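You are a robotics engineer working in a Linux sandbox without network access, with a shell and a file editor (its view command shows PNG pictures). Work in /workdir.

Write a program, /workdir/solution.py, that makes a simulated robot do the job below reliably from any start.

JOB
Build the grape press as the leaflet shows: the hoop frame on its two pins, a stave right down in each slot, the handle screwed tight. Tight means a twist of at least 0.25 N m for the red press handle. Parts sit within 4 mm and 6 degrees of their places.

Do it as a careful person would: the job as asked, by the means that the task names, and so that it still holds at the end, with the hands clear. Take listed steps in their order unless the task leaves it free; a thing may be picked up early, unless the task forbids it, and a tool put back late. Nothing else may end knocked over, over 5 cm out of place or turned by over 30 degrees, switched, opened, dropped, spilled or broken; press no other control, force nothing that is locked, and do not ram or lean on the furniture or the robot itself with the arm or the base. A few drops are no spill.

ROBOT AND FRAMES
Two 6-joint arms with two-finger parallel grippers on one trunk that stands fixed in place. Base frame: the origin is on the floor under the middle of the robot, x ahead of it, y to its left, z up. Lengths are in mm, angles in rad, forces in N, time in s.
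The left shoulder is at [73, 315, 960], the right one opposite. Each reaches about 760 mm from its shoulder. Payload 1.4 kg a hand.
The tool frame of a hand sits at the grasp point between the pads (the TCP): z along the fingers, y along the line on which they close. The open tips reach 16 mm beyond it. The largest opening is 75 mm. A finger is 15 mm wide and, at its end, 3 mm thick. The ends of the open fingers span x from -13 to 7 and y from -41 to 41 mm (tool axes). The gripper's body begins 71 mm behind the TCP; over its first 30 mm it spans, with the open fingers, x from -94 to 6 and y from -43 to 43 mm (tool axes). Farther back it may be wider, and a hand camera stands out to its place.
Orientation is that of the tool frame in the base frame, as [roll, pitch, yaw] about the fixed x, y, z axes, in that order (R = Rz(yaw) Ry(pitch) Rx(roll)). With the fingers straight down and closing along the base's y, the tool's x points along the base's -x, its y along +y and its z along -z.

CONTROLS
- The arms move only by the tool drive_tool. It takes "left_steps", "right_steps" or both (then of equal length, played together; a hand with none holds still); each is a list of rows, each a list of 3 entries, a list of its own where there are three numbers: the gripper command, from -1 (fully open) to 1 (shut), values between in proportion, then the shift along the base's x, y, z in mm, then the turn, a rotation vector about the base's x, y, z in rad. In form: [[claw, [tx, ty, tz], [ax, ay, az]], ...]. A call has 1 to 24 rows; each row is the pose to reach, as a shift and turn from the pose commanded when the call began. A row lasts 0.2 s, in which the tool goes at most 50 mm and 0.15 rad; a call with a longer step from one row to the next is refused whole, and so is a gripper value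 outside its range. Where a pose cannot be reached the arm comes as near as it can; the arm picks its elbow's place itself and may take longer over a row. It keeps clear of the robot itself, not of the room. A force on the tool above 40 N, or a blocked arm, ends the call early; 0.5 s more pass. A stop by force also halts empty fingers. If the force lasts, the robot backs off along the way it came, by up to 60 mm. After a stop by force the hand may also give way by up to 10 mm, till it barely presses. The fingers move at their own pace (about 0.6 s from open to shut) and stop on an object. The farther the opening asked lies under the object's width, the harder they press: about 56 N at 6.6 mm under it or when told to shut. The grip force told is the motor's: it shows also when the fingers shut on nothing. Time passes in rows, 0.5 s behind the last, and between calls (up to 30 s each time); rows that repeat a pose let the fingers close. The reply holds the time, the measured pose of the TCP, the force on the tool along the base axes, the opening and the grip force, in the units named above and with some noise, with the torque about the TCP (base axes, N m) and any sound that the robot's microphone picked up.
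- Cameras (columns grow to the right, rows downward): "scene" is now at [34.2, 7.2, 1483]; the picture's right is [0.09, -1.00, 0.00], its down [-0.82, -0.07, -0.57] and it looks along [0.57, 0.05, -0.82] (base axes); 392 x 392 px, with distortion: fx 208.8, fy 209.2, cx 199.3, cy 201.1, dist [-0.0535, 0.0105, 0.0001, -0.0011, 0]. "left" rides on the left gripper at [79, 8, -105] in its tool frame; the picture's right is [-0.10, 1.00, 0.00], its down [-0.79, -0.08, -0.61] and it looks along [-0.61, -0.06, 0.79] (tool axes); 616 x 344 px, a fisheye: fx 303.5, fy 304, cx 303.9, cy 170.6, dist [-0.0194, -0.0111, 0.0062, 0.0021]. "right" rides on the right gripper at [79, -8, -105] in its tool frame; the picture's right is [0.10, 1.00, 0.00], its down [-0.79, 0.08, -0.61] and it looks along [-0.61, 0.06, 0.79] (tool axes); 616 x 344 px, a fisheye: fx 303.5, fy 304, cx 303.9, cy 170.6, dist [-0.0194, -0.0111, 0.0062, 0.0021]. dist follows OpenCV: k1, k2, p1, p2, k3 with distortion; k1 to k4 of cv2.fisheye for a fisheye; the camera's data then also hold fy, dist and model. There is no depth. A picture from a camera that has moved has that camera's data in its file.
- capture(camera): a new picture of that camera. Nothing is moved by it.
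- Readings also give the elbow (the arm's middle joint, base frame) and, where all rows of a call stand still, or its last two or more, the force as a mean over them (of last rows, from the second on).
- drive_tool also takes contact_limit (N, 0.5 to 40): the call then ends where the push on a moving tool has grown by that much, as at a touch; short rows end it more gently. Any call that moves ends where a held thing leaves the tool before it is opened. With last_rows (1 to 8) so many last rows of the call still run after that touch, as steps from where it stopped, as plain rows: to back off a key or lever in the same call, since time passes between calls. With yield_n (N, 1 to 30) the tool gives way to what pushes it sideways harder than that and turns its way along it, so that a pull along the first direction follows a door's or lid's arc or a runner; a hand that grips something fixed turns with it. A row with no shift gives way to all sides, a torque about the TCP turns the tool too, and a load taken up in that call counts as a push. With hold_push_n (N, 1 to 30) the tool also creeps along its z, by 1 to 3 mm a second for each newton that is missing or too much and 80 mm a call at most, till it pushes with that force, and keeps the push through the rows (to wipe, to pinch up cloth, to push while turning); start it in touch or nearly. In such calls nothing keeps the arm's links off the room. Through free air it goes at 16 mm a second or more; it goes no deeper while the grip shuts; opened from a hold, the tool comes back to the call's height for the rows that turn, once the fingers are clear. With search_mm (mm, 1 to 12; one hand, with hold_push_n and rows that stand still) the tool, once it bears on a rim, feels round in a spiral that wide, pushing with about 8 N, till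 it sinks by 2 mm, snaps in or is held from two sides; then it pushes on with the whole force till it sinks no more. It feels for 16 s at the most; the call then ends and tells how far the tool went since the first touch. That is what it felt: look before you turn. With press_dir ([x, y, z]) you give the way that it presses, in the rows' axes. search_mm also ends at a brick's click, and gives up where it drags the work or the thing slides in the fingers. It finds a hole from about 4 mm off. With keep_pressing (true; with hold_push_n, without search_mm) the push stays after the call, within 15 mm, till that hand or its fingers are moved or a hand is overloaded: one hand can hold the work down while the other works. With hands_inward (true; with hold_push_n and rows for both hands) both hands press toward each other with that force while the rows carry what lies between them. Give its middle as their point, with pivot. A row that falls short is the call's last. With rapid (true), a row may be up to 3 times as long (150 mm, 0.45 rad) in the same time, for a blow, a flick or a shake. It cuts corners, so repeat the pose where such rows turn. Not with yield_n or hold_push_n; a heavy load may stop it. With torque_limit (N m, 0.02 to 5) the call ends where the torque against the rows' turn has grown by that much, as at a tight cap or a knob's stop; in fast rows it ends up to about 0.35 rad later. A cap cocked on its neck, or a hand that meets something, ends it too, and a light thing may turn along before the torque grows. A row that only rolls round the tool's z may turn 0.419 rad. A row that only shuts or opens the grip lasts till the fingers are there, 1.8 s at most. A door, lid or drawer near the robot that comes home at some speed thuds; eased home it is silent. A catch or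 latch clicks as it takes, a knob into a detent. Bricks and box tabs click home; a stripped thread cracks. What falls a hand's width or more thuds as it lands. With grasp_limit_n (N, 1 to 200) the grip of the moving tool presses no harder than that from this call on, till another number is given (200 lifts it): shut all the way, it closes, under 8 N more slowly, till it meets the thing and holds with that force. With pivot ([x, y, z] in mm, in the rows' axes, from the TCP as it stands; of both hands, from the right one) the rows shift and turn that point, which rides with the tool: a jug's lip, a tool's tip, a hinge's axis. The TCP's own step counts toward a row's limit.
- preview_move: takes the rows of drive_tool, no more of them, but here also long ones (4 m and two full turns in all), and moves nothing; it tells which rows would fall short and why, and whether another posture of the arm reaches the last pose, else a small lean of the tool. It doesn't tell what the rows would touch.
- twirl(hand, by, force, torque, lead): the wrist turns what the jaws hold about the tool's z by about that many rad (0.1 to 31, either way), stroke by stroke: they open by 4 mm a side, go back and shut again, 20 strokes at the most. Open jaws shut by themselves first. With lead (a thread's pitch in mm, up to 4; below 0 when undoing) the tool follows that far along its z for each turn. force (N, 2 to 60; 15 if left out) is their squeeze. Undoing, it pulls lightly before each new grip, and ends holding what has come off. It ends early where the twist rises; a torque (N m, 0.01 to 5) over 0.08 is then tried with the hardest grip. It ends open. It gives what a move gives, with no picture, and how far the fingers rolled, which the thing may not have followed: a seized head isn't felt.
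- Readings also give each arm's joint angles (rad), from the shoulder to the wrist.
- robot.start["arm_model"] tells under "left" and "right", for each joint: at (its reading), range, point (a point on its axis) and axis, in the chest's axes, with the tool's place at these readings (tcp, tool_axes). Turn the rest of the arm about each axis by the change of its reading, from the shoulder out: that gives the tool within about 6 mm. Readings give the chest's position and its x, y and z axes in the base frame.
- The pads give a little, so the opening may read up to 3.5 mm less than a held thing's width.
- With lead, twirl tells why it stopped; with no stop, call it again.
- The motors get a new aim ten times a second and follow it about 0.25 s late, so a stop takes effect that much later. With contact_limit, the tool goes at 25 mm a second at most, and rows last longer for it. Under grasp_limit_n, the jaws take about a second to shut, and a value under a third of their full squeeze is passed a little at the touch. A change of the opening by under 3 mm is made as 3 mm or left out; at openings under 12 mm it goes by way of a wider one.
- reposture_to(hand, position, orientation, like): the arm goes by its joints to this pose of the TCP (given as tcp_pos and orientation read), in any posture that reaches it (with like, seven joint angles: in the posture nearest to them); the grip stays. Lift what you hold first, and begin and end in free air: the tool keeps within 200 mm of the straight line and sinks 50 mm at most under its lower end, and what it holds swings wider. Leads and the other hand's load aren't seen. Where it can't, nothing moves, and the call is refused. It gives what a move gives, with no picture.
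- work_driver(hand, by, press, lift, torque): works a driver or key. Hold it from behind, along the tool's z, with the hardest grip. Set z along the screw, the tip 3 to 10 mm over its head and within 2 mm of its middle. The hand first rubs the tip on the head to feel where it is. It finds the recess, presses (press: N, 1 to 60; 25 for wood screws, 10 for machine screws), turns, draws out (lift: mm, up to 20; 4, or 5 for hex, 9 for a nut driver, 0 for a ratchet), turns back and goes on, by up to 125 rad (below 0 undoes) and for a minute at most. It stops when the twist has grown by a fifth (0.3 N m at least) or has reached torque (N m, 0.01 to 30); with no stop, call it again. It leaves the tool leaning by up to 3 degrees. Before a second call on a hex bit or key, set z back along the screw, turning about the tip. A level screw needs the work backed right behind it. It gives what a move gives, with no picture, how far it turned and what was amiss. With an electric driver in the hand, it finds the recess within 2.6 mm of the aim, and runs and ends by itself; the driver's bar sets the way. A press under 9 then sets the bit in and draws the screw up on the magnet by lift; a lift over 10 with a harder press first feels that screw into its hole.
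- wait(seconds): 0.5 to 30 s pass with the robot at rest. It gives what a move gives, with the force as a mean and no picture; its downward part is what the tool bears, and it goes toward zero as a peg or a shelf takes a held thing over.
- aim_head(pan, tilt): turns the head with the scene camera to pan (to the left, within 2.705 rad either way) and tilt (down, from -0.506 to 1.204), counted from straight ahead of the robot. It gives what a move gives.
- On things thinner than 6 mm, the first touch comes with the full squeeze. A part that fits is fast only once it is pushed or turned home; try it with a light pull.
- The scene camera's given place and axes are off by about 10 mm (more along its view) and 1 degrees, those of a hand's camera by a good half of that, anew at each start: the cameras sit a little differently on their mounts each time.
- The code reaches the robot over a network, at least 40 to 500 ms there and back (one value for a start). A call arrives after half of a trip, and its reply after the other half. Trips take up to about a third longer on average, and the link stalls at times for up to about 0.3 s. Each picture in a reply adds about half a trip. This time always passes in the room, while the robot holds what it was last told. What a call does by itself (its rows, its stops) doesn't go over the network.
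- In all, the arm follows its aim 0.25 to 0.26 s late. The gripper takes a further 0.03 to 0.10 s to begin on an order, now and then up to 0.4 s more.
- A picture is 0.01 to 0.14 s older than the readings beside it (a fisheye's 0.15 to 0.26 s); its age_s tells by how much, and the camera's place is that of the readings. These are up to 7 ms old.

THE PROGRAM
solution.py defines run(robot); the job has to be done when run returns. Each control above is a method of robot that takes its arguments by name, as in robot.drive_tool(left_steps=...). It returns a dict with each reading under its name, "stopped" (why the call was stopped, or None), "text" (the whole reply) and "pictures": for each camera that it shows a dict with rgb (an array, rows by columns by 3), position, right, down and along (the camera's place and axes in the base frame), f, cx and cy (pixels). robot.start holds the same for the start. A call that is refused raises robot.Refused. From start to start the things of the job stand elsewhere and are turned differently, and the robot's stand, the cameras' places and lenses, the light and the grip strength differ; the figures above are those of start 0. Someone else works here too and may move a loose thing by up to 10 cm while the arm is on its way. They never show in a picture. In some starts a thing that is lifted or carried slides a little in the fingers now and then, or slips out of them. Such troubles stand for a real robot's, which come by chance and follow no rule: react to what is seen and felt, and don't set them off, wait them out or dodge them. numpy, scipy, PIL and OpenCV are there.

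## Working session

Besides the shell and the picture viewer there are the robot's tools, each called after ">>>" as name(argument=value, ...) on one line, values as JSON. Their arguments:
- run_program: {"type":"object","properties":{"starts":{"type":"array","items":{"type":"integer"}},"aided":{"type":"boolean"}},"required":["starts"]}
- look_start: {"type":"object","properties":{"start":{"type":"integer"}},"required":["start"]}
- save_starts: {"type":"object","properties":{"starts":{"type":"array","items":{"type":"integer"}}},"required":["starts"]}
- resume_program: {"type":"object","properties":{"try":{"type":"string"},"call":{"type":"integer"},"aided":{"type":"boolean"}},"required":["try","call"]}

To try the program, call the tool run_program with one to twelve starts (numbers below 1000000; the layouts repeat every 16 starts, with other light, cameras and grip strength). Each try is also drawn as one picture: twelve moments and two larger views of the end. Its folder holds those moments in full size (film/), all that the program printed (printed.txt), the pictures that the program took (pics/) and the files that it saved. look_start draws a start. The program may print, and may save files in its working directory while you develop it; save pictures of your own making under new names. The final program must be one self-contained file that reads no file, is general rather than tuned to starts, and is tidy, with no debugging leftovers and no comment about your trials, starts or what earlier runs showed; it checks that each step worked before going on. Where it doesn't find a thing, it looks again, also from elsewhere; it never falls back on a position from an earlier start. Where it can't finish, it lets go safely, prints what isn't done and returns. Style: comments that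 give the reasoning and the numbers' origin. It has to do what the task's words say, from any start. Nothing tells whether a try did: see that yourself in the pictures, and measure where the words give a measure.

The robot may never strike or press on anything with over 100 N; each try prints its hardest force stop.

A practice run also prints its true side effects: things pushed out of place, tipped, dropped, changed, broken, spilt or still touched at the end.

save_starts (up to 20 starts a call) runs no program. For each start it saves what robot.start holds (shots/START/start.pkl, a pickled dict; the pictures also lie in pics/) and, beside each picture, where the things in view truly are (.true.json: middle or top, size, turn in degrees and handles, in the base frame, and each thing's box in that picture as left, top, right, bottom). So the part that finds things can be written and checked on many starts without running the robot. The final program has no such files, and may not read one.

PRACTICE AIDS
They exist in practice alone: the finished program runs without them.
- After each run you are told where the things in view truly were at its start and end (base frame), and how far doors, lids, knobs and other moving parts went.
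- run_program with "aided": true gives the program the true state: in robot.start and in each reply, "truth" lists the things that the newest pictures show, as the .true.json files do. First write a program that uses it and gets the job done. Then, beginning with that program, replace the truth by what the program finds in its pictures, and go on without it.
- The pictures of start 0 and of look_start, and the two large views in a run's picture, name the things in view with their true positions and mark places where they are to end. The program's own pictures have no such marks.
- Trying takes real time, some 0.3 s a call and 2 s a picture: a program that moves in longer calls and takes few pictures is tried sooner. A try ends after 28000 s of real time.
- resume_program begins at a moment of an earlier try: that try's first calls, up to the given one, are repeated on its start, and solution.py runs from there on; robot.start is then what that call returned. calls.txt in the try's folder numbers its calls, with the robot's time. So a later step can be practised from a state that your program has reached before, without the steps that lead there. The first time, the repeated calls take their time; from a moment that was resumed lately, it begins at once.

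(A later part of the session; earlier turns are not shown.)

```bash
cd /workdir && wc -l src/*.py && cat src/d_arm.py
```

```text
   176 src/a_geom.py
   450 src/b_vision.py
   188 src/c_parts.py
   196 src/d_arm.py
   334 src/e_world.py
   153 src/f_plan.py
   379 src/g_hands.py
   317 src/h_job.py
  2193 total


# ----------------------------------------------------------------------------------------------
# An arm: what its readings mean, and how to move it truly
# ----------------------------------------------------------------------------------------------

STIFFNESS = np.array([80e3, 80e3, 80e3, 10e3, 10e3, 10e3])  # N mm per rad of a joint's lag, from lag against force
# By how much friction holds each joint behind its command, turning backward and forward, as measured at rest.
LAGS = np.array([[-3.0, -13.0, -9.0, -1.0, -5.5, -5.0], [4.0, 11.5, 2.5, 4.5, 4.5, 3.0]]) * 1e-3
RUN_UP = np.array([10.0, 0.0, 0.0, 0.0, 9.0, 9.0]) * 1e-3  # more than the backlash of the joints that bear no weight
# An arm's errors, sized from comparing its readings with its camera: the six joints' zeros; the sag of three joints;
# two links' lengths and the sideways offset; a step at the tool; a step at the shoulder; and a rest that is local.
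REST_ERROR = np.array([0.5, 0.5, 0.5, 2e-3, 2e-3, 2e-3])
ERROR_SIZE = np.r_[0.01, 0.02, 0.02, 0.055, 0.025, 0.035, 0.01, 0.01, 0.01, 3.0, 3.0, 3.0,
                   1.0, 1.0, 3.0, 6e-3, 6e-3, 1e-3, 12.0, 6.0, 7.0, 8e-3, 8e-3, 1e-3, REST_ERROR]
NO_WRENCH = np.zeros(6)


class Setback(Exception):
    """A step did not work; it can be tried again."""


def wrench_of(force, lever=(0.0, 0.0, 0.0)):
    """The wrench of a force that acts lever away from the TCP."""
    return np.r_[force, np.cross(lever, force)]


def true_pose(side, q, errors):
    upper, fore, hand = np.sin(np.cumsum(q[1:4]) - [0.0, FOREARM_BEND, 0.0])
    q = q + errors[:6]
    q[1:4] += errors[6:9] * [0.6 * upper + 0.4 * fore, fore, hand]  # sag grows with the weight's lever
    elbow, wrist, T = links(side, q)
    shoulder = ARM_AXIS[side] + rot_z(q[0]) @ SHOULDER
    T[:3, 3] += errors[9:12] @ [(elbow - shoulder) / UPPER_ARM, (wrist - elbow) / FOREARM, toward(q[0] + np.pi / 2)]
    T = shifted(T @ moved(np.eye(4), errors[12:18]), -shoulder)
    return moved(shifted(moved(np.eye(4), errors[18:24]) @ T, shoulder), errors[24:])


class Arm(Placed):
    """T is the tool's true pose as far as it is known. Paths are lists of joint angles, one for each row."""

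    def __init__(self, robot, side, on_reply):
        self.robot, self.side, self.on_reply = robot, side, on_reply
        self.axis, self.errors = ARM_AXIS[side], np.zeros(len(ERROR_SIZE))
        self.parent, self.step, self.lags, self.turned = None, np.zeros(6), LAGS.copy(), np.zeros(6)
        self.load, self.claw, self.q = None, -1.0, None
        self.hand = Body('hand', hand_shape(OPEN), np.eye(4))
        self.hand.parent = self
        self.read(robot.start)
        self.forget()

    def read(self, reply):
        turn = Rotation.from_euler('xyz', reply[self.side + '_orientation']).as_matrix()
        self.q = joints_for(self.side, pose(turn, reply[self.side + '_tcp_pos']))
        self.posture, self.width = list(reply[self.side + '_joint angles']), reply[self.side + '_grip_width']
        self.local, self.hand.shape = self.pose_at(self.q), hand_shape(round(self.width * 2) / 2)

    def distance(self, points):
        """From the arm's upright axis."""
        return np.linalg.norm(np.asarray(points)[..., :2] - self.axis[:2], axis=-1)

    def pose_at(self, q):
        return true_pose(self.side, q, self.errors)

    def slopes(self):
        return slopes(lambda errors: true_pose(self.side, self.q, errors), self.errors)

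    def correct(self, change):
        self.errors = self.errors + change
        self.local = self.pose_at(self.q)

    def solve(self, T, rounds=3):
        """The joint readings at which the tool truly has the pose T."""
        told = T
        for _ in range(rounds):
            q = joints_for(self.side, told)
            told = T @ inv(self.pose_at(q)) @ forward(self.side, q)
        return joints_for(self.side, told)

    def forget(self):
        """Rows count from the pose last commanded, which is unknown at first and after a stop."""
        self.aim, self.led, self.commanded, self.in_step = self.q, self.q, forward(self.side, self.q), False

    def resync(self):
        """Makes the commanded pose known again, if need be. To be called in free air."""
        if not self.in_step:
            self.forget()
            turn = Rotation.from_matrix(self.commanded[:3, :3]).as_euler('xyz')
            with contextlib.suppress(self.robot.Refused):
                self.on_reply(self.robot.reposture_to(hand=self.side, position=self.commanded[:3, 3].tolist(),
                                                      orientation=turn.tolist(), like=self.posture))
                self.in_step = True

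    def send(self, poses):
        """Plays commanded poses, with more rows between them where a step would be too long."""
        rows, last = [], self.commanded
        for T in poses:
            step = step_between(last, T)
            n = int(max(np.linalg.norm(step[:3]) / 48.0, np.linalg.norm(step[3:]) / 0.145)) + 1
            rows += [moved(last, step * (k + 1) / n) for k in range(n)]
            last = T
        for part in np.array_split(np.array(rows), (len(rows) + 23) // 24):
            steps = [step_between(self.commanded, T) for T in part]
            try:
                reply = self.robot.drive_tool(**{self.side + '_steps': [[self.claw, s[:3].tolist(), s[3:].tolist()] for s in steps]})
            except self.robot.Refused as refusal:
                raise Setback(f'a move of the {self.side} arm was refused: {refusal}') from refusal
            self.commanded = part[-1]
            self.on_reply(reply)
            if reply['stopped']:
                self.forget()
                raise Setback(f'the {self.side} arm stopped: {reply["stopped"]}')

    def lead(self, q, wrench):
        """How far the joints' commands must lead for the tool to exert the wrench and bear its load."""
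        if self.load is not None:
            lever = self.pose_at(q)[:3, :3] @ apply(self.load.local, self.load.shape.box.mean(0))
            wrench = wrench + wrench_of(WEIGHTS[self.load.kind] * UP, lever)
        return slopes(lambda angles: forward(self.side, angles), q).T @ wrench / STIFFNESS if wrench.any() else 0.0

    def follow(self, path, wrench=NO_WRENCH, hold=1):
        """Goes along the path, each joint led by its lag. The wrench may be one for each row."""
        poses = []
        for q, exerted in zip(path, np.broadcast_to(wrench, (len(path), 6))):
            led = q + self.lead(q, exerted)
            change, self.aim, self.led = led - self.led, q, led
            back = (change * self.turned < 0.0) & (np.abs(change) > 6e-4)
            self.turned = np.where(back, change, self.turned + np.copysign(change, self.turned))  # since it last reversed
            lag = np.where(self.turned < 0.0, *self.lags)
            lag[1] *= 0.1 + 0.9 * self.distance(forward(self.side, q)[:3, 3]) / 480.0  # grows with the load
            poses.append(forward(self.side, led + lag))
        self.send(poses + poses[-1:] * hold)

    def learn_lags(self):
        """To be called at rest in free air. The joints stick and slip, so one miss counts only in part."""
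        ran = np.abs(self.turned) > np.where(RUN_UP > 0.0, 0.005, 0.05)
        miss = self.aim - self.q
        miss[1:4] -= miss[2] * np.array([-0.5, 1.0, -0.5])  # noise in the readings, where it hardly moves the tool
        self.lags[(self.turned >= 0.0).astype(int), np.arange(6)] += 0.25 * ran * np.clip(miss, -0.006, 0.006)
        self.lags = np.clip(self.lags, LAGS - 0.005, LAGS + 0.005)

    def insist(self, most=3.0):
        """Brings the tool to the height aimed at, against a sticking shoulder or with up to most N on what is under it."""
        force = 0.0
        while abs(self.shortfall()[2]) > 1.8 and abs(force) < most:
            force += np.sign(force or self.shortfall()[2]) * np.clip(0.3 * abs(self.shortfall()[2]), 1.0, most - abs(force) + 0.01)
            self.follow([self.aim], wrench_of(force * UP), hold=0)  # the arm gives about 0.3 N a millimetre
            if force * self.shortfall()[2] < 0.0:
                break

    def shortfall(self):
        return self.pose_at(self.aim)[:3, 3] - self.at

    def line(self, T, pace):
        """The path straight from the pose aimed at to T, at up to pace mm a row."""
        start = self.pose_at(self.aim)
        step = step_between(start, T)
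        n = int(max(np.linalg.norm(step[:3]), 300.0 * np.linalg.norm(step[3:])) / pace) + 1
        return [self.solve(moved(start, step * (k + 1) / n)) for k in range(n)]

    def slide(self, by, pace=12.0, insist=0.0):
        """Shifts the tool straight; returns by how much it falls short, as a vector."""
        self.follow(self.line(shifted(self.pose_at(self.aim), by), pace))
        self.insist(insist)
        return self.shortfall()

    def settle(self, T, path=(), rounds=4):
        """Comes to rest at T in free air, ready to go straight down from there.

        The three sideways joints always come from the same side, so their backlash repeats. Sinking leaves
        them as they are, so the run-up is repeated till they stand right."""
        q = self.solve(T)
        for _ in range(rounds):
            self.follow([*path] + [q - share * RUN_UP for share in (1.0, 1.0, 0.6, 0.3, 0.0)])
            if np.linalg.norm(T[:3, 3] - self.at) > 30.0:
                self.in_step = False
                raise Setback(f'the {self.side} arm did not get to its place')
            self.learn_lags()
            path, miss = (), step_between(self.pose_at(np.where(RUN_UP > 0.0, self.q, q)), T)
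            if np.linalg.norm(miss[:3]) < 0.8 and np.linalg.norm(miss[3:]) < 0.006:
                break
        if abs(self.shortfall()[2]) > 3.0:
            self.insist()

    def rise(self, height):
        """Goes straight up by the height, or as far as the joints allow."""
        path = self.line(shifted(self.pose_at(self.aim), height * UP), 15.0)
        self.follow([self.aim, *itertools.takewhile(lambda q: leeway(q) > min(leeway(self.aim) - 0.01, 0.02), path)])

    def aim_grip(self, width):
        """Sets the opening for the rows to come; 0 holds with the full force."""
        self.claw = float(np.clip(1.0 - 2.0 * width / OPEN, -1.0, 1.0))

    def open_to(self, width):
        self.aim_grip(width)
        self.send([self.commanded] * 2)
```

```bash
cd /workdir && cat src/g_hands.py
```

```text
# ----------------------------------------------------------------------------------------------
# Handling the parts
# ----------------------------------------------------------------------------------------------

class Hands:
    """Moving about, looking, taking and putting. One arm works at a time; the other waits aside."""

    def __init__(self, robot):
        self.world = World(robot)
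        self.arms, self.parked, self.grip = self.world.arms, set(), None

    def nearest_arm(self, point):
        return min(self.arms, key=lambda arm: arm.distance(point))

    def park(self, arm):
        """Folds the arm to its own side, out of the head camera's view of the job."""
        if arm not in self.parked:
            arm.resync()
            side = np.sign(arm.axis[1])
            azimuth = side * max(1.25, 1.3 + side * self.world.ahead)
            goal = joints_for(arm.side, pose(tool_axes(azimuth, 0.0), arm.axis + 230.0 * toward(azimuth) + 1020.0 * UP))
            arm.follow(Room(self.world, arm).route(goal, arm.width, pace=45.0))
            self.parked.add(arm)

    def travel(self, arm, T, opening=None, rounds=1):
        for other in self.arms:
            if other is not arm:
                self.park(other)
        self.parked.discard(arm)
        arm.resync()
        path = Room(self.world, arm).route(arm.solve(T), max(arm.width, opening or 0.0))
        if opening is not None:
            arm.aim_grip(opening)
        arm.settle(T, path, rounds)

    def viewpoints(self, arm, target, distances=(330.0, 280.0, 400.0)):
        """Poses, the best first, from which the arm's camera sees the target between or under the fingers."""
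        room, options = Room(self.world, arm, ignore=self.arms), []
        for far, swing, tilt in itertools.product(distances, (0.0, -0.4, 0.4, -0.8, 0.8, -1.4, 1.4), (-0.25, 0.0, 0.2, 0.4, 0.55)):
            R = tool_axes(bearing(target - arm.axis) + swing, tilt)
            T = pose(R, target - R @ (CAMERA + far * unit([-0.4, 0.0, 0.9])))
            cost = awkwardness(arm, [T]) + 0.3 * tilt + 0.4 * (tilt < 0.0) + 0.004 * abs(far - distances[0])
            if cost < np.inf and arm.distance(T[:3, 3]) > 230.0 and room.gap(T, OPEN) >= room.AMPLE:
                options.append((cost, swing, T))
        options.sort(key=lambda option: option[0])
        swings = [swing for _, swing, _ in options]
        return [T for k, (_, swing, T) in enumerate(options) if swing not in swings[:k]]

    def inspect(self, arm, target, distances=(330.0, 280.0, 400.0)):
        """Goes to one viewpoint after the other, for as long as the caller wants more."""
        for T in self.viewpoints(arm, target, distances):
            self.travel(arm, T, OPEN)
            yield T

    def see(self, arm, part, hanging=0.0):
        """Measures a part from where the arm is, or else from elsewhere."""
        T, covariance = part.local.copy(), self.world.filter.own_doubt(part).copy()
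        for _ in itertools.chain([None], itertools.islice(self.inspect(arm, part.middle, (260.0, 330.0)), 3)):
            seen = self.world.look(arm, part, hanging=hanging)[1]
            if part in seen and (part.parent is None or part.parent in seen):
                return
            if part.parent is not None:
                self.world.put(part, part.parent.T @ T, part.parent, covariance)
        raise Setback(f'the {part.kind} is not to be seen where it should be')

    def expect(self, part, place, turn=0.0):
        """Notes a part as lying in its place, with the doubt of one that has just been let go."""
        self.world.put(part, spun(pose_of(place), turn), place.parent, doubt(1.0, 0.0, 0.0, 3.0) if place.parent is None else doubt(0.6, 2.0, 1.0, 3.0))

    def sight(self, arm, part):
        """Looks at a part that is about to be touched. Returns how far it is from where it was thought to be."""
        was = inv(arm.T) @ part.T
        self.world.filter.widen(part, doubt(1.0, 0.0, 0.0, 1.0))
        if part not in self.world.look(arm, part)[1]:
            self.world.sure.discard(part)
            raise Setback(f'the {part.kind} is not where it was')
        return np.linalg.norm((inv(arm.T) @ part.T - was)[:3, 3])

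    def take(self, part, place):
        """Takes the part with a grip that suits its place, and lifts it. Returns the Grip, or None if none suits."""
        world = self.world
        for _ in range(4):
            grip = choose_grip(world, self.arms, part, place)
            if grip is None:
                return None
            arm, planned = grip.arm, part.T

            def tool(lift):
                return shifted(spun(part.T, grip.turn) @ grip.G, lift * UP)

            self.travel(arm, tool(55.0), grip.hold.opening)
            self.sight(arm, part)
            if np.linalg.norm(part.at - planned[:3, 3]) > 20.0:
                continue
            over = part.shape.box[1, 2] - grip.hold.tips + 9.0
            arm.settle(tool(over), arm.line(tool(over), 15.0), rounds=1)
            if self.sight(arm, part) < 10.0:
                break
        else:
            raise Setback(f'the {part.kind} does not stay put')
        arm.settle(tool(over))
        if arm.slide(-over * UP, 9.0, insist=2.0)[2] < -6.0:
            arm.slide(over * UP)
            raise Setback(f'the fingers came down on the {part.kind}')
        arm.open_to(0.0)
        if not -5.0 < arm.width - grip.hold.width < 3.0:
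            arm.open_to(grip.hold.opening)
            arm.slide(over * UP)
            raise Setback(f'the fingers missed the {part.kind}')
        # The pads centre and square the part; along them it stays as it stood.
        slip = step_between(np.eye(4), inv(arm.T) @ spun(part.T, grip.turn) @ grip.G) * [1, 0, 1, 0, 1, 0]
        held = moved(np.eye(4), slip) @ inv(grip.G)
        world.put(part, arm.T @ held, arm, carried(np.diag([1.0, 0.4, 1.0, 0.01, 0.025, 0.01]) ** 2, held[:3, 3] - PINCH))
        arm.load, self.grip = part, grip
        arm.slide(55.0 * UP)
        self.check_load(arm)
        return grip

    def check_load(self, arm):
        """Looks, and measures how the load sits in the fingers. Returns what was seen."""
        part = arm.load
        seen = self.world.look(arm, part)[1]
        if part not in seen:
            raise Setback(f'the {part.kind} is not in the fingers as it was')
        return seen

    @staticmethod
    def tool_over(grip, place, lift):
        return shifted(spun(pose_of(place), grip.place_turn), lift * UP) @ inv(grip.arm.load.local)

    def bring_over(self, grip, place):
        """Holds the load truly over its place."""
        arm = grip.arm
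        for _ in range(3):
            self.check_load(arm)
            T = self.tool_over(grip, place, place.entry)
            far = np.linalg.norm(step_between(arm.T, T) * [1, 1, 1, 100, 100, 100])
            if far > 40.0:
                self.travel(arm, T)
            else:
                arm.settle(T, arm.line(T, 12.0) if far > 8.0 else ())
            if far < 4.0:
                break

    def enter(self, grip, place, depth):
        """Carries the load over and lowers it by the depth. Where it meets a rim, it comes up and is aimed anew."""
        arm = grip.arm
        self.travel(arm, self.tool_over(grip, place, place.entry))
        for _ in range(4):
            self.bring_over(grip, place)
            if arm.slide(-depth * UP, 6.0, insist=1.0)[2] > -8.0:
                return
            arm.slide(depth * UP)
        raise Setback(f'the {arm.load.kind} does not go in')

    def put(self, grip, place):
        """Lowers the load into its place as far as the hand has room, and lets go."""
        arm = grip.arm
        self.enter(grip, place, 26.0)
        room, release = Room(self.world, arm), place.slack
        for lift in np.arange(place.slack, -0.1, -2.0):
            poses = [self.tool_over(grip, place, lift - down) for down in (0.0, 4.0)]
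            if awkwardness(arm, poses) == np.inf or min(room.gap(T, grip.hold.opening) for T in poses) < 2.5:
                break
            release = lift
        with contextlib.suppress(Setback):  # the load is guided by now, and what becomes of it will be seen
            arm.slide((release + 26.0 - place.entry) * UP, 10.0, insist=2.0)
        self.let_go(grip, place)

    def let_go(self, grip, place):
        arm, part = grip.arm, grip.arm.load
        clear = self.tool_over(grip, place, max(place.entry, 45.0))[2, 3]
        arm.load = None
        self.expect(part, place, grip.place_turn)
        arm.follow([arm.aim])
        arm.open_to(min(grip.hold.opening, grip.hold.width + place.play))
        arm.rise(clear - arm.pose_at(arm.aim)[2, 3])
        self.see(arm, part, hanging=place.entry - 10.0)

    def touch(self, part, options, width, ignore=(), force=0.0):
        """Puts the fingertips on the part in the best of the options, which a function gives by what is known
        then (see choose_touch). Returns the arm and its shift; or None if there is no way."""
        for _ in range(4):
            chosen, planned = choose_touch(self.world, options(), width, ignore, force), part.T
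            if chosen is None:
                return None
            arm, T, shift = chosen
            self.travel(arm, shifted(T, 45.0 * UP), width)
            self.sight(arm, part)
            if np.linalg.norm(part.at - planned[:3, 3]) < 12.0:
                T = shifted(T, apply(part.T @ inv(planned), T[:3, 3]) - T[:3, 3] + 45.0 * UP)
                arm.settle(T, rounds=2)
                arm.slide(-45.0 * UP, 10.0, insist=2.0)
                return arm, shift
        raise Setback(f'the {part.kind} does not stay put')

    def haul(self, arm, part, shift, down, pull, lost):
        """Draws the part along with the fingertips, lifts them and looks. They press down with one force, and lead
        by the other, which makes the part slide. It goes less far than they do by lost.

        This is one sweep, for an arm that stands still under a hard pull counts as blocked."""
        start, way, began = arm.pose_at(arm.aim), unit(shift), arm.at
        sweep = arm.line(shifted(start, shift), max(8.0, np.linalg.norm(shift) / 13.0))

        def wrenches(*shares):
            return np.array([wrench_of(share * pull * way - down * UP, start[:3, :3] @ TIPS) for share in shares])

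        with contextlib.suppress(Setback):  # if the part sticks, what has been gained is kept
            arm.follow([arm.aim] * 4, wrenches(0.0, 0.0, 0.15, 0.35), hold=0)
            arm.follow([arm.aim, *sweep, sweep[-1], arm.solve(shifted(start, shift - 0.7 * lost * way))],
                       wrenches(0.7, *np.ones(len(sweep) + 1), 0.0), hold=0)
        gone = (arm.at - began) * [1, 1, 0]
        self.world.put(part, shifted(part.T, gone - 0.3 * lost * way), None, doubt(10.0, 0.0, 0.0, 25.0 if part.kind == 'block' else 5.0))
        arm.follow([arm.solve(shifted(start, gone - 0.3 * lost * way))], hold=0)
        arm.rise(55.0)
        self.see(arm, part)


class Mover(Hands):
    """Getting things within reach. The leaflet stands behind the base, so nothing is put farther back than that."""

    def __init__(self, robot):
        super().__init__(robot)
        self.top = self.back = None

    def free_places(self, part, shunned=()):
        """Rows of x, y and yaw at which the part can lie on the table, clear of other things and the shunned outlines."""
        grid, rows = np.mgrid[-200.0:800.0:15.0, -900.0:900.0:15.0].reshape(2, -1).T, []
        grid = grid[(depth_in(self.top, grid) > 20.0) & (grid @ toward(self.world.ahead)[:2] < self.back)]
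        for yaw in yaws(20, 180) if ALIKE[part.kind] is BOTH_WAYS else (0.0,):
            outline = turned(hull(np.concatenate(part.shape.corners)), yaw)
            spots = grid[depth_in(self.top, grid[:, None] + outline).min(1) > 8.0]
            for taken in [*shunned] + [other.footprint() for other in self.world.standing() if other is not part]:
                spots = spots[depth_in(taken[:, None] - outline, spots) < -15.0]
            rows.append(np.c_[spots, np.full(len(spots), yaw)])
        return np.concatenate(rows)

    def spare_places(self, part, arms, shunned=()):
        """Some unlike places, the handiest for the arms first, at which to leave the part for a while."""
        if part.kind == 'stave':
            rack = self.world.one('rack')
            free = [Place(rack, pocket, 34.0, 0.0, BOTH_WAYS) for pocket in POCKETS
                    if all(np.linalg.norm((stave.at - apply(rack.T, pocket[:3, 3]))[:2]) > 20.0
                           for stave in self.world.all('stave') if stave.parent is rack)]
            return sorted(free, key=lambda place: max(arm.distance(pose_of(place)[:3, 3]) for arm in arms))
        rows, chosen = self.free_places(part, shunned), []
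        # An arm works best at about 430 mm from its axis, with the fingers heading away from that.
        headings = rows[:, 2] - bearing((rows[:, :2] - arms[0].axis[:2]).T) + np.array([[hold.heading] for hold in HOLDS[part.kind]])
        off = (np.max([np.abs(arm.distance(rows) - 430.0) for arm in arms], 0)
               + 100.0 * np.abs(wrap(headings, np.pi)).min(0) * (ALIKE[part.kind] is BOTH_WAYS))
        for x, y, yaw in rows[np.argsort(off)]:
            if len(chosen) < 12 and all(np.hypot(x - a, y - b) + 60.0 * abs(wrap(yaw - c, np.pi)) > 40.0 for a, b, c in chosen):
                chosen.append((x, y, yaw))
        return [Place(None, upright(x, y, TABLE_Z, yaw), 30.0, 0.0, ALIKE[part.kind]) for x, y, yaw in chosen]

    def set_aside(self, part, place, shunned=()):
        """Lays the part where it can be taken anew for the place. Returns whether there was such a spot."""
        world, goal = self.world, part.T if place is None else pose_of(place)
        takers = sorted((arm for arm in self.arms if choose_grip(world, [arm], part, None)), key=lambda arm: arm.distance(goal[:3, 3]))
        for giver in sorted(self.arms, key=lambda arm: arm.distance(goal[:3, 3])) if takers else ():
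            for between in self.spare_places(part, [giver, takers[0]], shunned):
                grip = self.take(part, between) if choose_grip(world, [giver], part, place, where=pose_of(between)) else None
                if grip is not None:
                    self.put(grip, between)
                    return True
        return False

    def drag(self, part):
        """Draws a small part nearer with shut fingers. Returns whether there was a way."""
        def options():
            outward = bearing(part.at - self.nearest_arm(part.at).axis)
            shifts = np.array([-far * toward(outward + swing) for far in (75.0, 50.0) for swing in np.arange(-1.2, 1.3, 0.3)])
            # Other small parts in the way are just nudged along.
            costs = shifts @ toward(outward) / 60.0 + sum(np.where(hit, 1.5 if other.kind in SMALL else np.inf, 0.0)
                                                          for other, hit in in_the_way(self.world, part, shifts).items())
            return [(costs[k] + cost, T, shifts[k]) for k in np.argsort(costs)[:8] if costs[k] < np.inf
                    for cost, T in drag_poses(part, outward, shifts[k])]

        touched = self.touch(part, options, 0.0, ignore=[part]) if part.kind in SMALL else None
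        if touched is not None:
            self.haul(touched[0], part, touched[1], down=4.0, pull=2.2, lost=5.0)
        return touched is not None

    def pull(self, base, goal):
        """Slides the base to the goal with the fingertips hooked inside the pan's wall. Returns whether there was a way."""
        def options(opening):
            shift = (goal - base.at) * [1, 1, 0]
            shift += 17.0 * unit(shift)  # the fingers come down 7 mm from the wall, and the arm stretches by 10
            half, found = np.arcsin((opening / 2 + 2.0) / (PAN_RADIUS - 4.0)), []
            for off in (0.0, -0.08, 0.08, -0.16, 0.16):
                angle = bearing(shift) + off
                if np.abs(wrap(angle + np.array([-half, half]) - base.yaw + np.pi / 2)).min() > SPOUT_GAP + 0.07:
                    point = base.at + ((PAN_RADIUS - 4.0) * np.cos(half) - 9.0) * toward(angle) + (PAN_FLOOR + 3.0) * UP
                    found += [(3.0 * abs(off) + 2.0 * tilt, tips_at(point, angle + np.pi + swing, tilt), shift)  # leaning fingers ride up
                              for tilt in TILTS[1:7] for swing in ((0.0, -0.3, 0.3, -0.6, 0.6) if opening < 20.0 else (0.0,))]
            return found

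        for opening in (OPEN, 8.0):  # two fingers astride the spout, or both beside it
            touched = self.touch(base, functools.partial(options, opening), opening, force=28.0)
            if touched is not None:
                arm, shift = touched
                # Fingers that lean by more than about 13 degrees ride up the wall unless they press down.
                # The base slides at 17 N, and at 0.55 N more for each newton on top of it.
                down = max(6.0, 21.0 * np.tan(np.arccos(-arm.T[2, 2]) - np.radians(13.0)))
                self.haul(arm, base, shift, down, pull=17.0 + 0.55 * down, lost=17.0)
                return True
        return False

    def fetch(self, parts, place):
        """Takes one of the parts with a grip that suits the place. If there is none, one of them is first laid elsewhere."""
        # Beyond 680 mm the arm is nearly straight, and too unsure to grip.
        for _ in range(3):
            if self.nearest_arm(parts[0].at).distance(parts[0].at) < 680.0 or not self.drag(parts[0]):
                break
        for _ in range(7):
            for part in parts:
                grip = self.take(part, place)
                if grip is not None:
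                    return grip
            if not (any(self.set_aside(part, place) for part in parts)
                    or any(self.drag(part) for part in parts if not choose_grip(self.world, self.arms, part, None))):
                break
        raise Setback(f'no grip gets a {parts[0].kind} to its place')

    def search(self):
        """Goes on looking till every part has been found, and has been confirmed from near."""
        world, world.ghosts = self.world, []
        lookouts = [(arm, arm.axis + 450.0 * toward(world.ahead + swing) + TABLE_Z * UP) for swing in (0.0, -0.7, 0.7, -1.4, 1.4) for arm in self.arms]
        lookouts = [(arm, target) for arm, target in lookouts if depth_in(world.table(), target) > -80.0]
        for _ in range(25):
            body = next((body for body in world.standing() if body not in world.sure), None)
            if body is not None:
                self.confirm(body)
            elif world.missing() and lookouts:
                arm, target = lookouts.pop(0)
                for _ in itertools.islice(self.inspect(arm, target, (400.0, 330.0, 470.0)), 1):
                    for camera in (arm, None):  # the arm no longer hides from the head what it did
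                        world.discover(world.look(camera)[0])
            else:
                break
        if world.missing():
            raise Setback(f'not to be found: {", ".join(world.missing())}')

    def confirm(self, body):
        """Looks at a body from near, and forgets it if it isn't there."""
        world, seen = self.world, []
        for arm in sorted(self.arms, key=lambda arm: arm.distance(body.at)):
            for _ in itertools.islice(self.inspect(arm, body.middle, (330.0, 400.0, 470.0)), 2):
                view, found = world.look(arm)
                world.discover(view)
                seen.append(body in found)
                if body in world.sure:
                    return
        if any(seen) or not seen or any(rider in world.sure for rider in world.group(body)):
            world.sure.add(body)
        else:
            world.forget(body)
            world.ghosts.append(body)

    def free_hand(self, arm):
        """After a setback: lifts the hand clear, and puts down what it still holds."""
        part = arm.load
        if part is not None and arm.width < 4.0:
            self.world.forget(part)
            arm.load = part = None
        if part is None and arm.claw == 1.0 and arm.width > 4.0:
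            arm.open_to(arm.width + 12.0)
        lowest = arm.at[2] - 16.0 if part is None else apply(part.T, part.shape.points)[:, 2].min()
        arm.rise(np.clip(TABLE_Z + SPINDLE_TOP + 10.0 - lowest, 0.0, 45.0 if part is None else 160.0))
        if part is not None:
            self.world.look(arm, part)
            room = Room(self.world, arm, ignore=self.arms)
            for place in self.spare_places(part, [arm]):
                cost, turn = best_turn(room, pose_of(place), place.turns, inv(part.local), (0.0, place.entry), self.grip.hold.opening)
                if cost < np.inf:
                    return self.put(self.grip._replace(place_turn=turn), place)
            raise Setback(f'there is no place for the {part.kind} in the {arm.side} hand')
```

```bash
cd /workdir && cat src/h_job.py
```

```text
# ----------------------------------------------------------------------------------------------
# The job
# ----------------------------------------------------------------------------------------------

HANDLE_Z = 162.0  # the top of the collar; each part lies on the one before
# Where a fingertip presses on a part that isn't down: how far from its middle, and how high.
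PRESS_AT = {'strainer': (24.0, 3.4), 'board': (28.0, 15.4), 'block': (20.0, 18.0), 'collar': (13.0, 22.0), 'frame': (74.0, FRAME_TOP)}
CRANK = np.array([-2.0, 0.0, 2.0])  # the spot of the shut fingers that bears on the handle's rod; nearer the tips they ride over it
CRANK_AT = 42.0  # from the spindle: between the hub and the ball


def misfit(part, place):
    """By how much a part stands higher than its place, leans, and is turned."""
    off = inv(place.local) @ part.local
    return off[2, 3], np.linalg.norm(off[:2, 2]), abs(wrap(bearing(off[:3, 0]), np.pi)) * (place.turns is BOTH_WAYS)


class Job(Mover):

    def __init__(self, robot):
        super().__init__(robot)
        self.base = None

    def survey(self):
        """Finds all parts with the head's camera, and sets each arm's camera right against them."""
        world = self.world
        for arm in self.arms:
            self.park(arm)
        view = world.capture()
        world.find_table(view)
        world.discover(view)
        for base, arm in itertools.product(world.all('base'), self.arms):
            for _ in self.inspect(arm, base.at + 40.0 * UP, (380.0, 450.0, 520.0)):
                view, seen = world.look(arm)
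                if base in seen:
                    world.discover(view)
                    break
        self.search()
        self.base = world.one('base')
        self.top = np.concatenate([hull(world.table(surely=True))] + [body.footprint() for body in world.standing()])
        self.back = self.base.at @ toward(world.ahead) + 20.0

    def best_shift(self):
        """Where to slide the base, and the small parts that lie in that way.

        The arm that takes the staves must reach all slots, which it does well up to 500 mm from the spindle and
        hardly at 560. The other parts can be handed over if their arm is too far, but that takes time."""
        world, base = self.world, self.base
        shifts = np.r_[np.zeros((1, 3)), np.mgrid[-240.0:240.0:12.0, -240.0:240.0:12.0, 0:1].reshape(3, -1).T]
        spots, far = base.at + shifts, np.linalg.norm(shifts, axis=1)
        stave_arm = self.nearest_arm(world.one('rack').at)
        parts_arm = self.nearest_arm(np.mean([body.at for body in world.standing() if body.kind in SMALL], 0))
        cost = (2.0 * (np.maximum(stave_arm.distance(spots) - 485.0, 0.0) / 50.0) ** 2 + 1.2 * ramp(parts_arm.distance(spots), 505.0, 600.0)
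                + 0.2 * (far > 0.0) + 0.002 * far)
        cost[(depth_in(self.top, spots) < PAN_RADIUS) & (far > 0.0)] = np.inf  # its feet stand under the rim
        hits = in_the_way(world, base, shifts)
        best = np.argmin(cost + sum(np.where(hit, 0.25 if other.kind in SMALL else np.inf, 0.0) for other, hit in hits.items()))
        return shifts[best], [other for other, hit in hits.items() if hit[best]]

    def bring_base(self):
        base = self.base
        for _ in range(8):
            shift, blockers = self.best_shift()
            if np.linalg.norm(shift) < 25.0:
                return
            if blockers:
                swept = hull([base.footprint() + along * shift[:2] + 12.0 * toward(a)[:2] for along in (0, 1) for a in yaws(90, 360)])
                if not self.set_aside(blockers[0], None, [swept]):
                    raise Setback(f'there is no room for the {blockers[0].kind} that is in the way of the base')
            elif not self.pull(base, base.at + shift):
                raise Setback('the base cannot be pulled nearer')

    def loose(self, kind):
        return [part for part in self.world.all(kind) if part.parent is not self.base]

    def placed(self, kind, place):
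        """The part that has been put in the place, or None."""
        apart = {part: np.abs(part.local[:3, 3] - place.local[:3, 3]) for part in self.world.all(kind) if part.parent is self.base}
        return next((part for part, d in apart.items() if max(d[:2]) < 15.0 and (kind != 'block' or d[2] < 9.0)), None)

    def install(self, kind, place, order):
        """Brings a part of the kind to the place, unless one is there, and sees to it that it sits right."""
        if self.placed(kind, place) is None:
            self.put(self.fetch(sorted(self.loose(kind), key=order), place), place)
        self.put_right(self.placed(kind, place), place)

    def put_right(self, part, place):
        if part not in self.world.sure:
            arm = self.nearest_arm(part.at)
            self.see(arm, part, hanging=place.entry - 10.0)
        allowed = 3.0  # the job allows 4 mm and 6 degrees; the rest is left for the error of the look
        for _ in range(4):
            high, tilt, turn = misfit(part, place)
            if high > allowed or tilt > 0.07:
                self.press_down(part, place)
                allowed = 4.5  # what remains of that size after a press is the look's error
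            elif turn > 0.055 and part.kind == 'block':
                self.square(part, place)
            else:
                return
        raise Setback(f'the {part.kind} does not sit right')

    def press_down(self, part, place):
        def options():
            inward = [bearing(arm.axis - part.at) for arm in self.arms]
            if part.kind == 'stave':
                points = [apply(part.T, [0.0, 0.0, STAVE_LENGTH])]
            else:
                points = [apply(part.T, PRESS_AT[part.kind][0] * toward(angle) + PRESS_AT[part.kind][1] * UP) for angle in yaws(180, 360)]
            return [(tilt, tips_at(point, angle + np.pi + swing, tilt), np.zeros(3))
                    for point in points for angle in inward for swing in (0.0, -0.6, 0.6) for tilt in TILTS[:9]]

        touched = self.touch(part, options, 0.0, ignore=[part])
        if touched is None:
            raise Setback(f'the {part.kind} stands too high and is out of reach')
        arm = touched[0]
        for force in (3.0, 6.0):
            arm.follow([arm.solve(arm.T)] * 3, wrench_of(-force * UP, arm.T[:3, :3] @ TIPS))
        arm.follow([arm.solve(arm.T)] * 2)
        arm.slide(45.0 * UP)
        self.expect(part, place, wrap(part.yaw - bearing(pose_of(place)[:3, 0])))
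        self.see(arm, part, hanging=place.entry - 10.0)

    def square(self, block, place):
        """Turns a block into line about the spindle, by closing the fingers on its end."""
        hold = Hold(0.0, -30.0, 0.0, 8.0, 34.0, 52.0)
        touched = self.touch(self.base, lambda: [(0.5 * tilt, spun(pose_of(place), turn) @ tool_on(hold, tilt), np.zeros(3))
                                                 for turn in BOTH_WAYS for tilt in TILTS[:-2]], hold.opening)
        if touched is None:
            raise Setback('the block is askew and out of reach')
        arm = touched[0]
        arm.open_to(hold.width - 2.0)
        arm.open_to(hold.opening)
        self.expect(block, place)
        arm.slide(45.0 * UP)
        self.see(arm, block)

    def on_spindle(self, kind, z, yaw=0.0):
        entry = SPINDLE_TOP + 10.0 - z
        return Place(self.base, upright(0.0, 0.0, z, yaw), entry, min(66.0, entry - 30.0), ALIKE[kind])

    def stack(self, kind, z, yaw=0.0):
        # The part nearest to the base is most in the way.
        self.install(kind, self.on_spindle(kind, z, yaw), lambda part: np.linalg.norm(part.at - self.base.at))

    def check_blocks(self):
        """Fingers pass close by the two upper blocks, and may have turned them."""
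        for k in (1, 2):
            place = self.on_spindle('block', 86.0 + 18.0 * k, k * np.pi / 2)
            block = self.placed('block', place)
            self.world.put(block, block.T, self.base, doubt(0.6, 0.5, 0.3, 5.0))
            self.put_right(block, place._replace(entry=0.0))

    def seat_frame(self):
        world, frame = self.world, self.world.one('frame')
        if frame.parent is None:
            arm = self.nearest_arm(frame.at)
            if not any(world.find_lugs(world.look(arm)[0], frame) for _ in self.inspect(arm, frame.at + 30.0 * UP)):
                raise Setback('the lugs of the frame are not to be seen')
        self.install('frame', Place(self.base, upright(0.0, 0.0, PAN_FLOOR), SPINDLE_TOP + 11.0 - PAN_FLOOR, 0.0, BOTH_WAYS, 5.5), id)

    def set_stave(self, slot):
        angle = slot * np.pi / 6
        place = Place(self.base, upright(*(SLOT_AT * toward(angle))[:2], PAN_FLOOR, angle + np.pi / 2), FRAME_TOP + 9.0, 36.0, BOTH_WAYS)
        # The staves nearest to the base are kept for last: only they may be within reach of both arms.
        self.install('stave', place, lambda part: -np.linalg.norm(part.at - self.base.at))

    def start_handle(self):
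        """Sets the handle on the spindle's tip and turns it on, pressing lightly, as far as the wrist goes."""
        place = Place(self.base, upright(0.0, 0.0, HANDLE_Z), SPINDLE_TOP + 10.0 - HANDLE_Z, 10.0, ANY_WAY)
        if self.placed('handle', place) is not None:
            return
        grip = self.fetch([self.world.one('handle')], place)
        arm, room = grip.arm, Room(self.world, grip.arm)

        def cost(turn):
            poses = [self.tool_over(grip._replace(place_turn=turn), place, lift) for lift in (8.0, place.entry)]
            return awkwardness(arm, poses) if room.gap(poses[0], grip.hold.opening) > 3.0 else np.inf

        limit = cost(grip.place_turn) + 0.7
        last, first = (list(itertools.takewhile(lambda turn: cost(turn) <= limit, grip.place_turn + way * yaws(5, 65)))[-1] for way in (-1, 1))
        self.enter(grip._replace(place_turn=first), place, 20.0)  # it comes to rest on the thread after 16 mm
        on = shifted(arm.pose_at(arm.aim), -arm.shortfall()[2] * UP)
        about = upright(*self.base.at)
        with contextlib.suppress(Setback):  # once on the thread, it must not be lifted again
            arm.follow([arm.aim] + [arm.solve(spun(about, -turn) @ inv(about) @ on) for turn in np.arange(0.0, first - last, 0.075)], wrench_of(-3.0 * UP))
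            arm.follow([arm.aim])
        here = upright(0.0, 0.0, arm.load.at[2] - TABLE_Z, arm.load.yaw - self.base.yaw)
        self.let_go(grip._replace(place_turn=0.0), place._replace(local=here, entry=0.0))

    def crank_pose(self, arm, angle, z, tilt):
        R = tool_axes(bearing(self.base.at - arm.axis), tilt)
        return pose(R, self.base.at + CRANK_AT * toward(angle) + (z + HANDLE_ARM_Z) * UP - R @ CRANK)

    def crank_angle(self, arm):
        return bearing(apply(arm.T, CRANK) - self.base.at)

    def engage(self):
        """Lowers shut fingers midway between the rods, behind the one that runs away from the arm or to its left.
        Returns the arm, the fingers' angle about the spindle and their tilt."""
        handle, arm = self.world.one('handle'), self.nearest_arm(self.base.at)
        z, heading, room = handle.local[2, 3], bearing(self.base.at - arm.axis), Room(self.world, arm, ignore=[handle, *self.arms])
        # At about 40 degrees the hand's body passes over the hub, and its camera over the staves.
        for tilt in np.radians([40, 35, 45, 30, 50, 25]):
            circle = [self.crank_pose(arm, angle, HANDLE_Z, tilt) for angle in yaws(30, 360)]
            if awkwardness(arm, circle) < 1.0 and min(room.gap(T, 0.0) for T in circle) > 3.0:
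                break
        else:
            raise Setback('the fingers cannot go round the spindle')
        angle = heading + 0.2 + (handle.yaw - heading - 0.2) % np.pi + np.pi / 2
        self.travel(arm, self.crank_pose(arm, angle, z + 45.0, tilt), 0.0)
        if arm.slide(-45.0 * UP, insist=2.0)[2] < -8.0:
            arm.slide(45.0 * UP)
            raise Setback('the fingers came down on the handle')
        return arm, angle, tilt

    def disengage(self, arm, tilt):
        handle, angle = self.world.one('handle'), self.crank_angle(arm)
        z = handle.local[2, 3]
        arm.follow([arm.solve(self.crank_pose(arm, angle + back, z, tilt)) for back in (0.0, 0.0, 0.2, 0.4)])
        arm.slide(45.0 * UP)
        self.see(arm, handle)

    def follow_handle(self, arm, z):
        """The rod lies about 0.35 rad ahead of the middle of the fingers that push it."""
        handle = self.world.one('handle')
        self.world.put(handle, upright(*self.base.at[:2], TABLE_Z + z, self.crank_angle(arm) - 0.35), self.base, doubt(0.5, 2.5, 0.7, 12.0))

    def run_down(self):
        """Cranks the handle round with the fingers till it stalls on the collar. The thread's pitch is 2 mm."""
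        handle = self.world.one('handle')
        arm, angle, tilt = self.engage()
        heading, z = bearing(self.base.at - arm.axis), handle.local[2, 3]
        for eighth in range(1, 8 * 10):
            angles, z = angle - np.pi / 16 * np.arange(1, 5), max(z - 0.25, HANDLE_Z)
            # 2 N turn the free handle. Pulled toward the arm, the leaning fingers would ride up without a push down.
            forces = [2.0 * toward(a - np.pi / 2) for a in angles]
            arm.follow([arm.solve(self.crank_pose(arm, a, z, tilt)) for a in angles],
                       np.array([wrench_of(f + np.tan(tilt) * min(f @ toward(heading), 0.0) * UP) for f in forces]))
            angle = angles[-1]
            stalled = wrap(self.crank_angle(arm) - angle) > 0.45  # running free, they lag by 0.15 at most
            if stalled or eighth % 8 == 0:
                self.follow_handle(arm, z)
            if stalled:
                break
            if eighth % 8 == 0:
                self.world.look(arm, handle)
                z = handle.local[2, 3]
        self.disengage(arm, tilt)
        if not stalled or abs(handle.local[2, 3] - HANDLE_Z) > 2.5:
            raise Setback('the handle has not come down on the collar')

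    def tighten(self):
        """Pushes the rod with 12 N at 42 mm: twice the twist that is asked for, and too little to slide the base."""
        handle = self.world.one('handle')
        arm, angle, tilt = self.engage()
        angles = angle - np.linspace(0.0, np.pi / 2 - 0.35, 9)
        arm.follow([arm.solve(self.crank_pose(arm, a, HANDLE_Z, tilt)) for a in angles])
        angle = angles[-1]
        for force in (3.0, 6.0, 8.0, 10.0, 11.0, 12.0, 12.0, 12.0):
            arm.follow([arm.solve(self.crank_pose(arm, angle, HANDLE_Z, tilt))] * 2, wrench_of(force * toward(angle - 0.35 - np.pi / 2)))
            before, angle = angle, self.crank_angle(arm)
        held = abs(wrap(angle - before)) < 0.08 and abs(np.linalg.norm((apply(arm.T, CRANK) - self.base.at)[:2]) - CRANK_AT) < 10.0
        self.follow_handle(arm, HANDLE_Z)
        self.disengage(arm, tilt)
        if not held or abs(handle.local[2, 3] - HANDLE_Z) > 2.5:
            raise Setback('the handle did not stand up to the push')

    def steps(self):
        return ([('survey', self.survey, ()), ('base', self.bring_base, ()),
                 ('strainer', self.stack, ('strainer', 34.0)), ('board', self.stack, ('board', 56.0))]
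                + [(f'block {k + 1}', self.stack, ('block', 86.0 + 18.0 * k, k * np.pi / 2)) for k in range(3)]
                + [('frame', self.seat_frame, ()), ('blocks in line', self.check_blocks, ())]
                + [(f'stave {k + 1}', self.set_stave, (k,)) for k in range(12)]
                + [('blocks in line', self.check_blocks, ()), ('collar', self.stack, ('collar', 140.0)), ('handle', self.start_handle, ()),
                   ('running the handle down', self.run_down, ()), ('tightening', self.tighten, ())])

    def withdraw(self):
        for arm in self.arms:
            if arm not in self.parked:
                self.free_hand(arm)
        for arm in self.arms:
            self.park(arm)

    def recover(self):
        """Frees the hands, and finds anew what is not where it was."""
        world = self.world
        self.withdraw()
        view, seen = world.look(None)
        world.sure -= {body for body in world.standing() if body not in seen}
        world.discover(view)
        self.search()

    def attempt(self, name, step, arguments):
        """Does a step, with a fresh start after each setback. Returns whether it is done."""
        for tries in range(6):
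            try:
                if tries and self.base is not None:
                    self.recover()
                step(*arguments)
                return True
            except Setback as setback:
                print(f'{name}: {setback}')
        return False


def run(robot):
    job = Job(robot)
    steps = job.steps()
    left = [name for name, _, _ in itertools.dropwhile(lambda step: job.attempt(*step), steps)]
    try:
        job.withdraw()
    except Setback as setback:
        print(f'withdrawing: {setback}')
    print('Not done: ' + ', '.join(left) if left else 'The press is built.')
```

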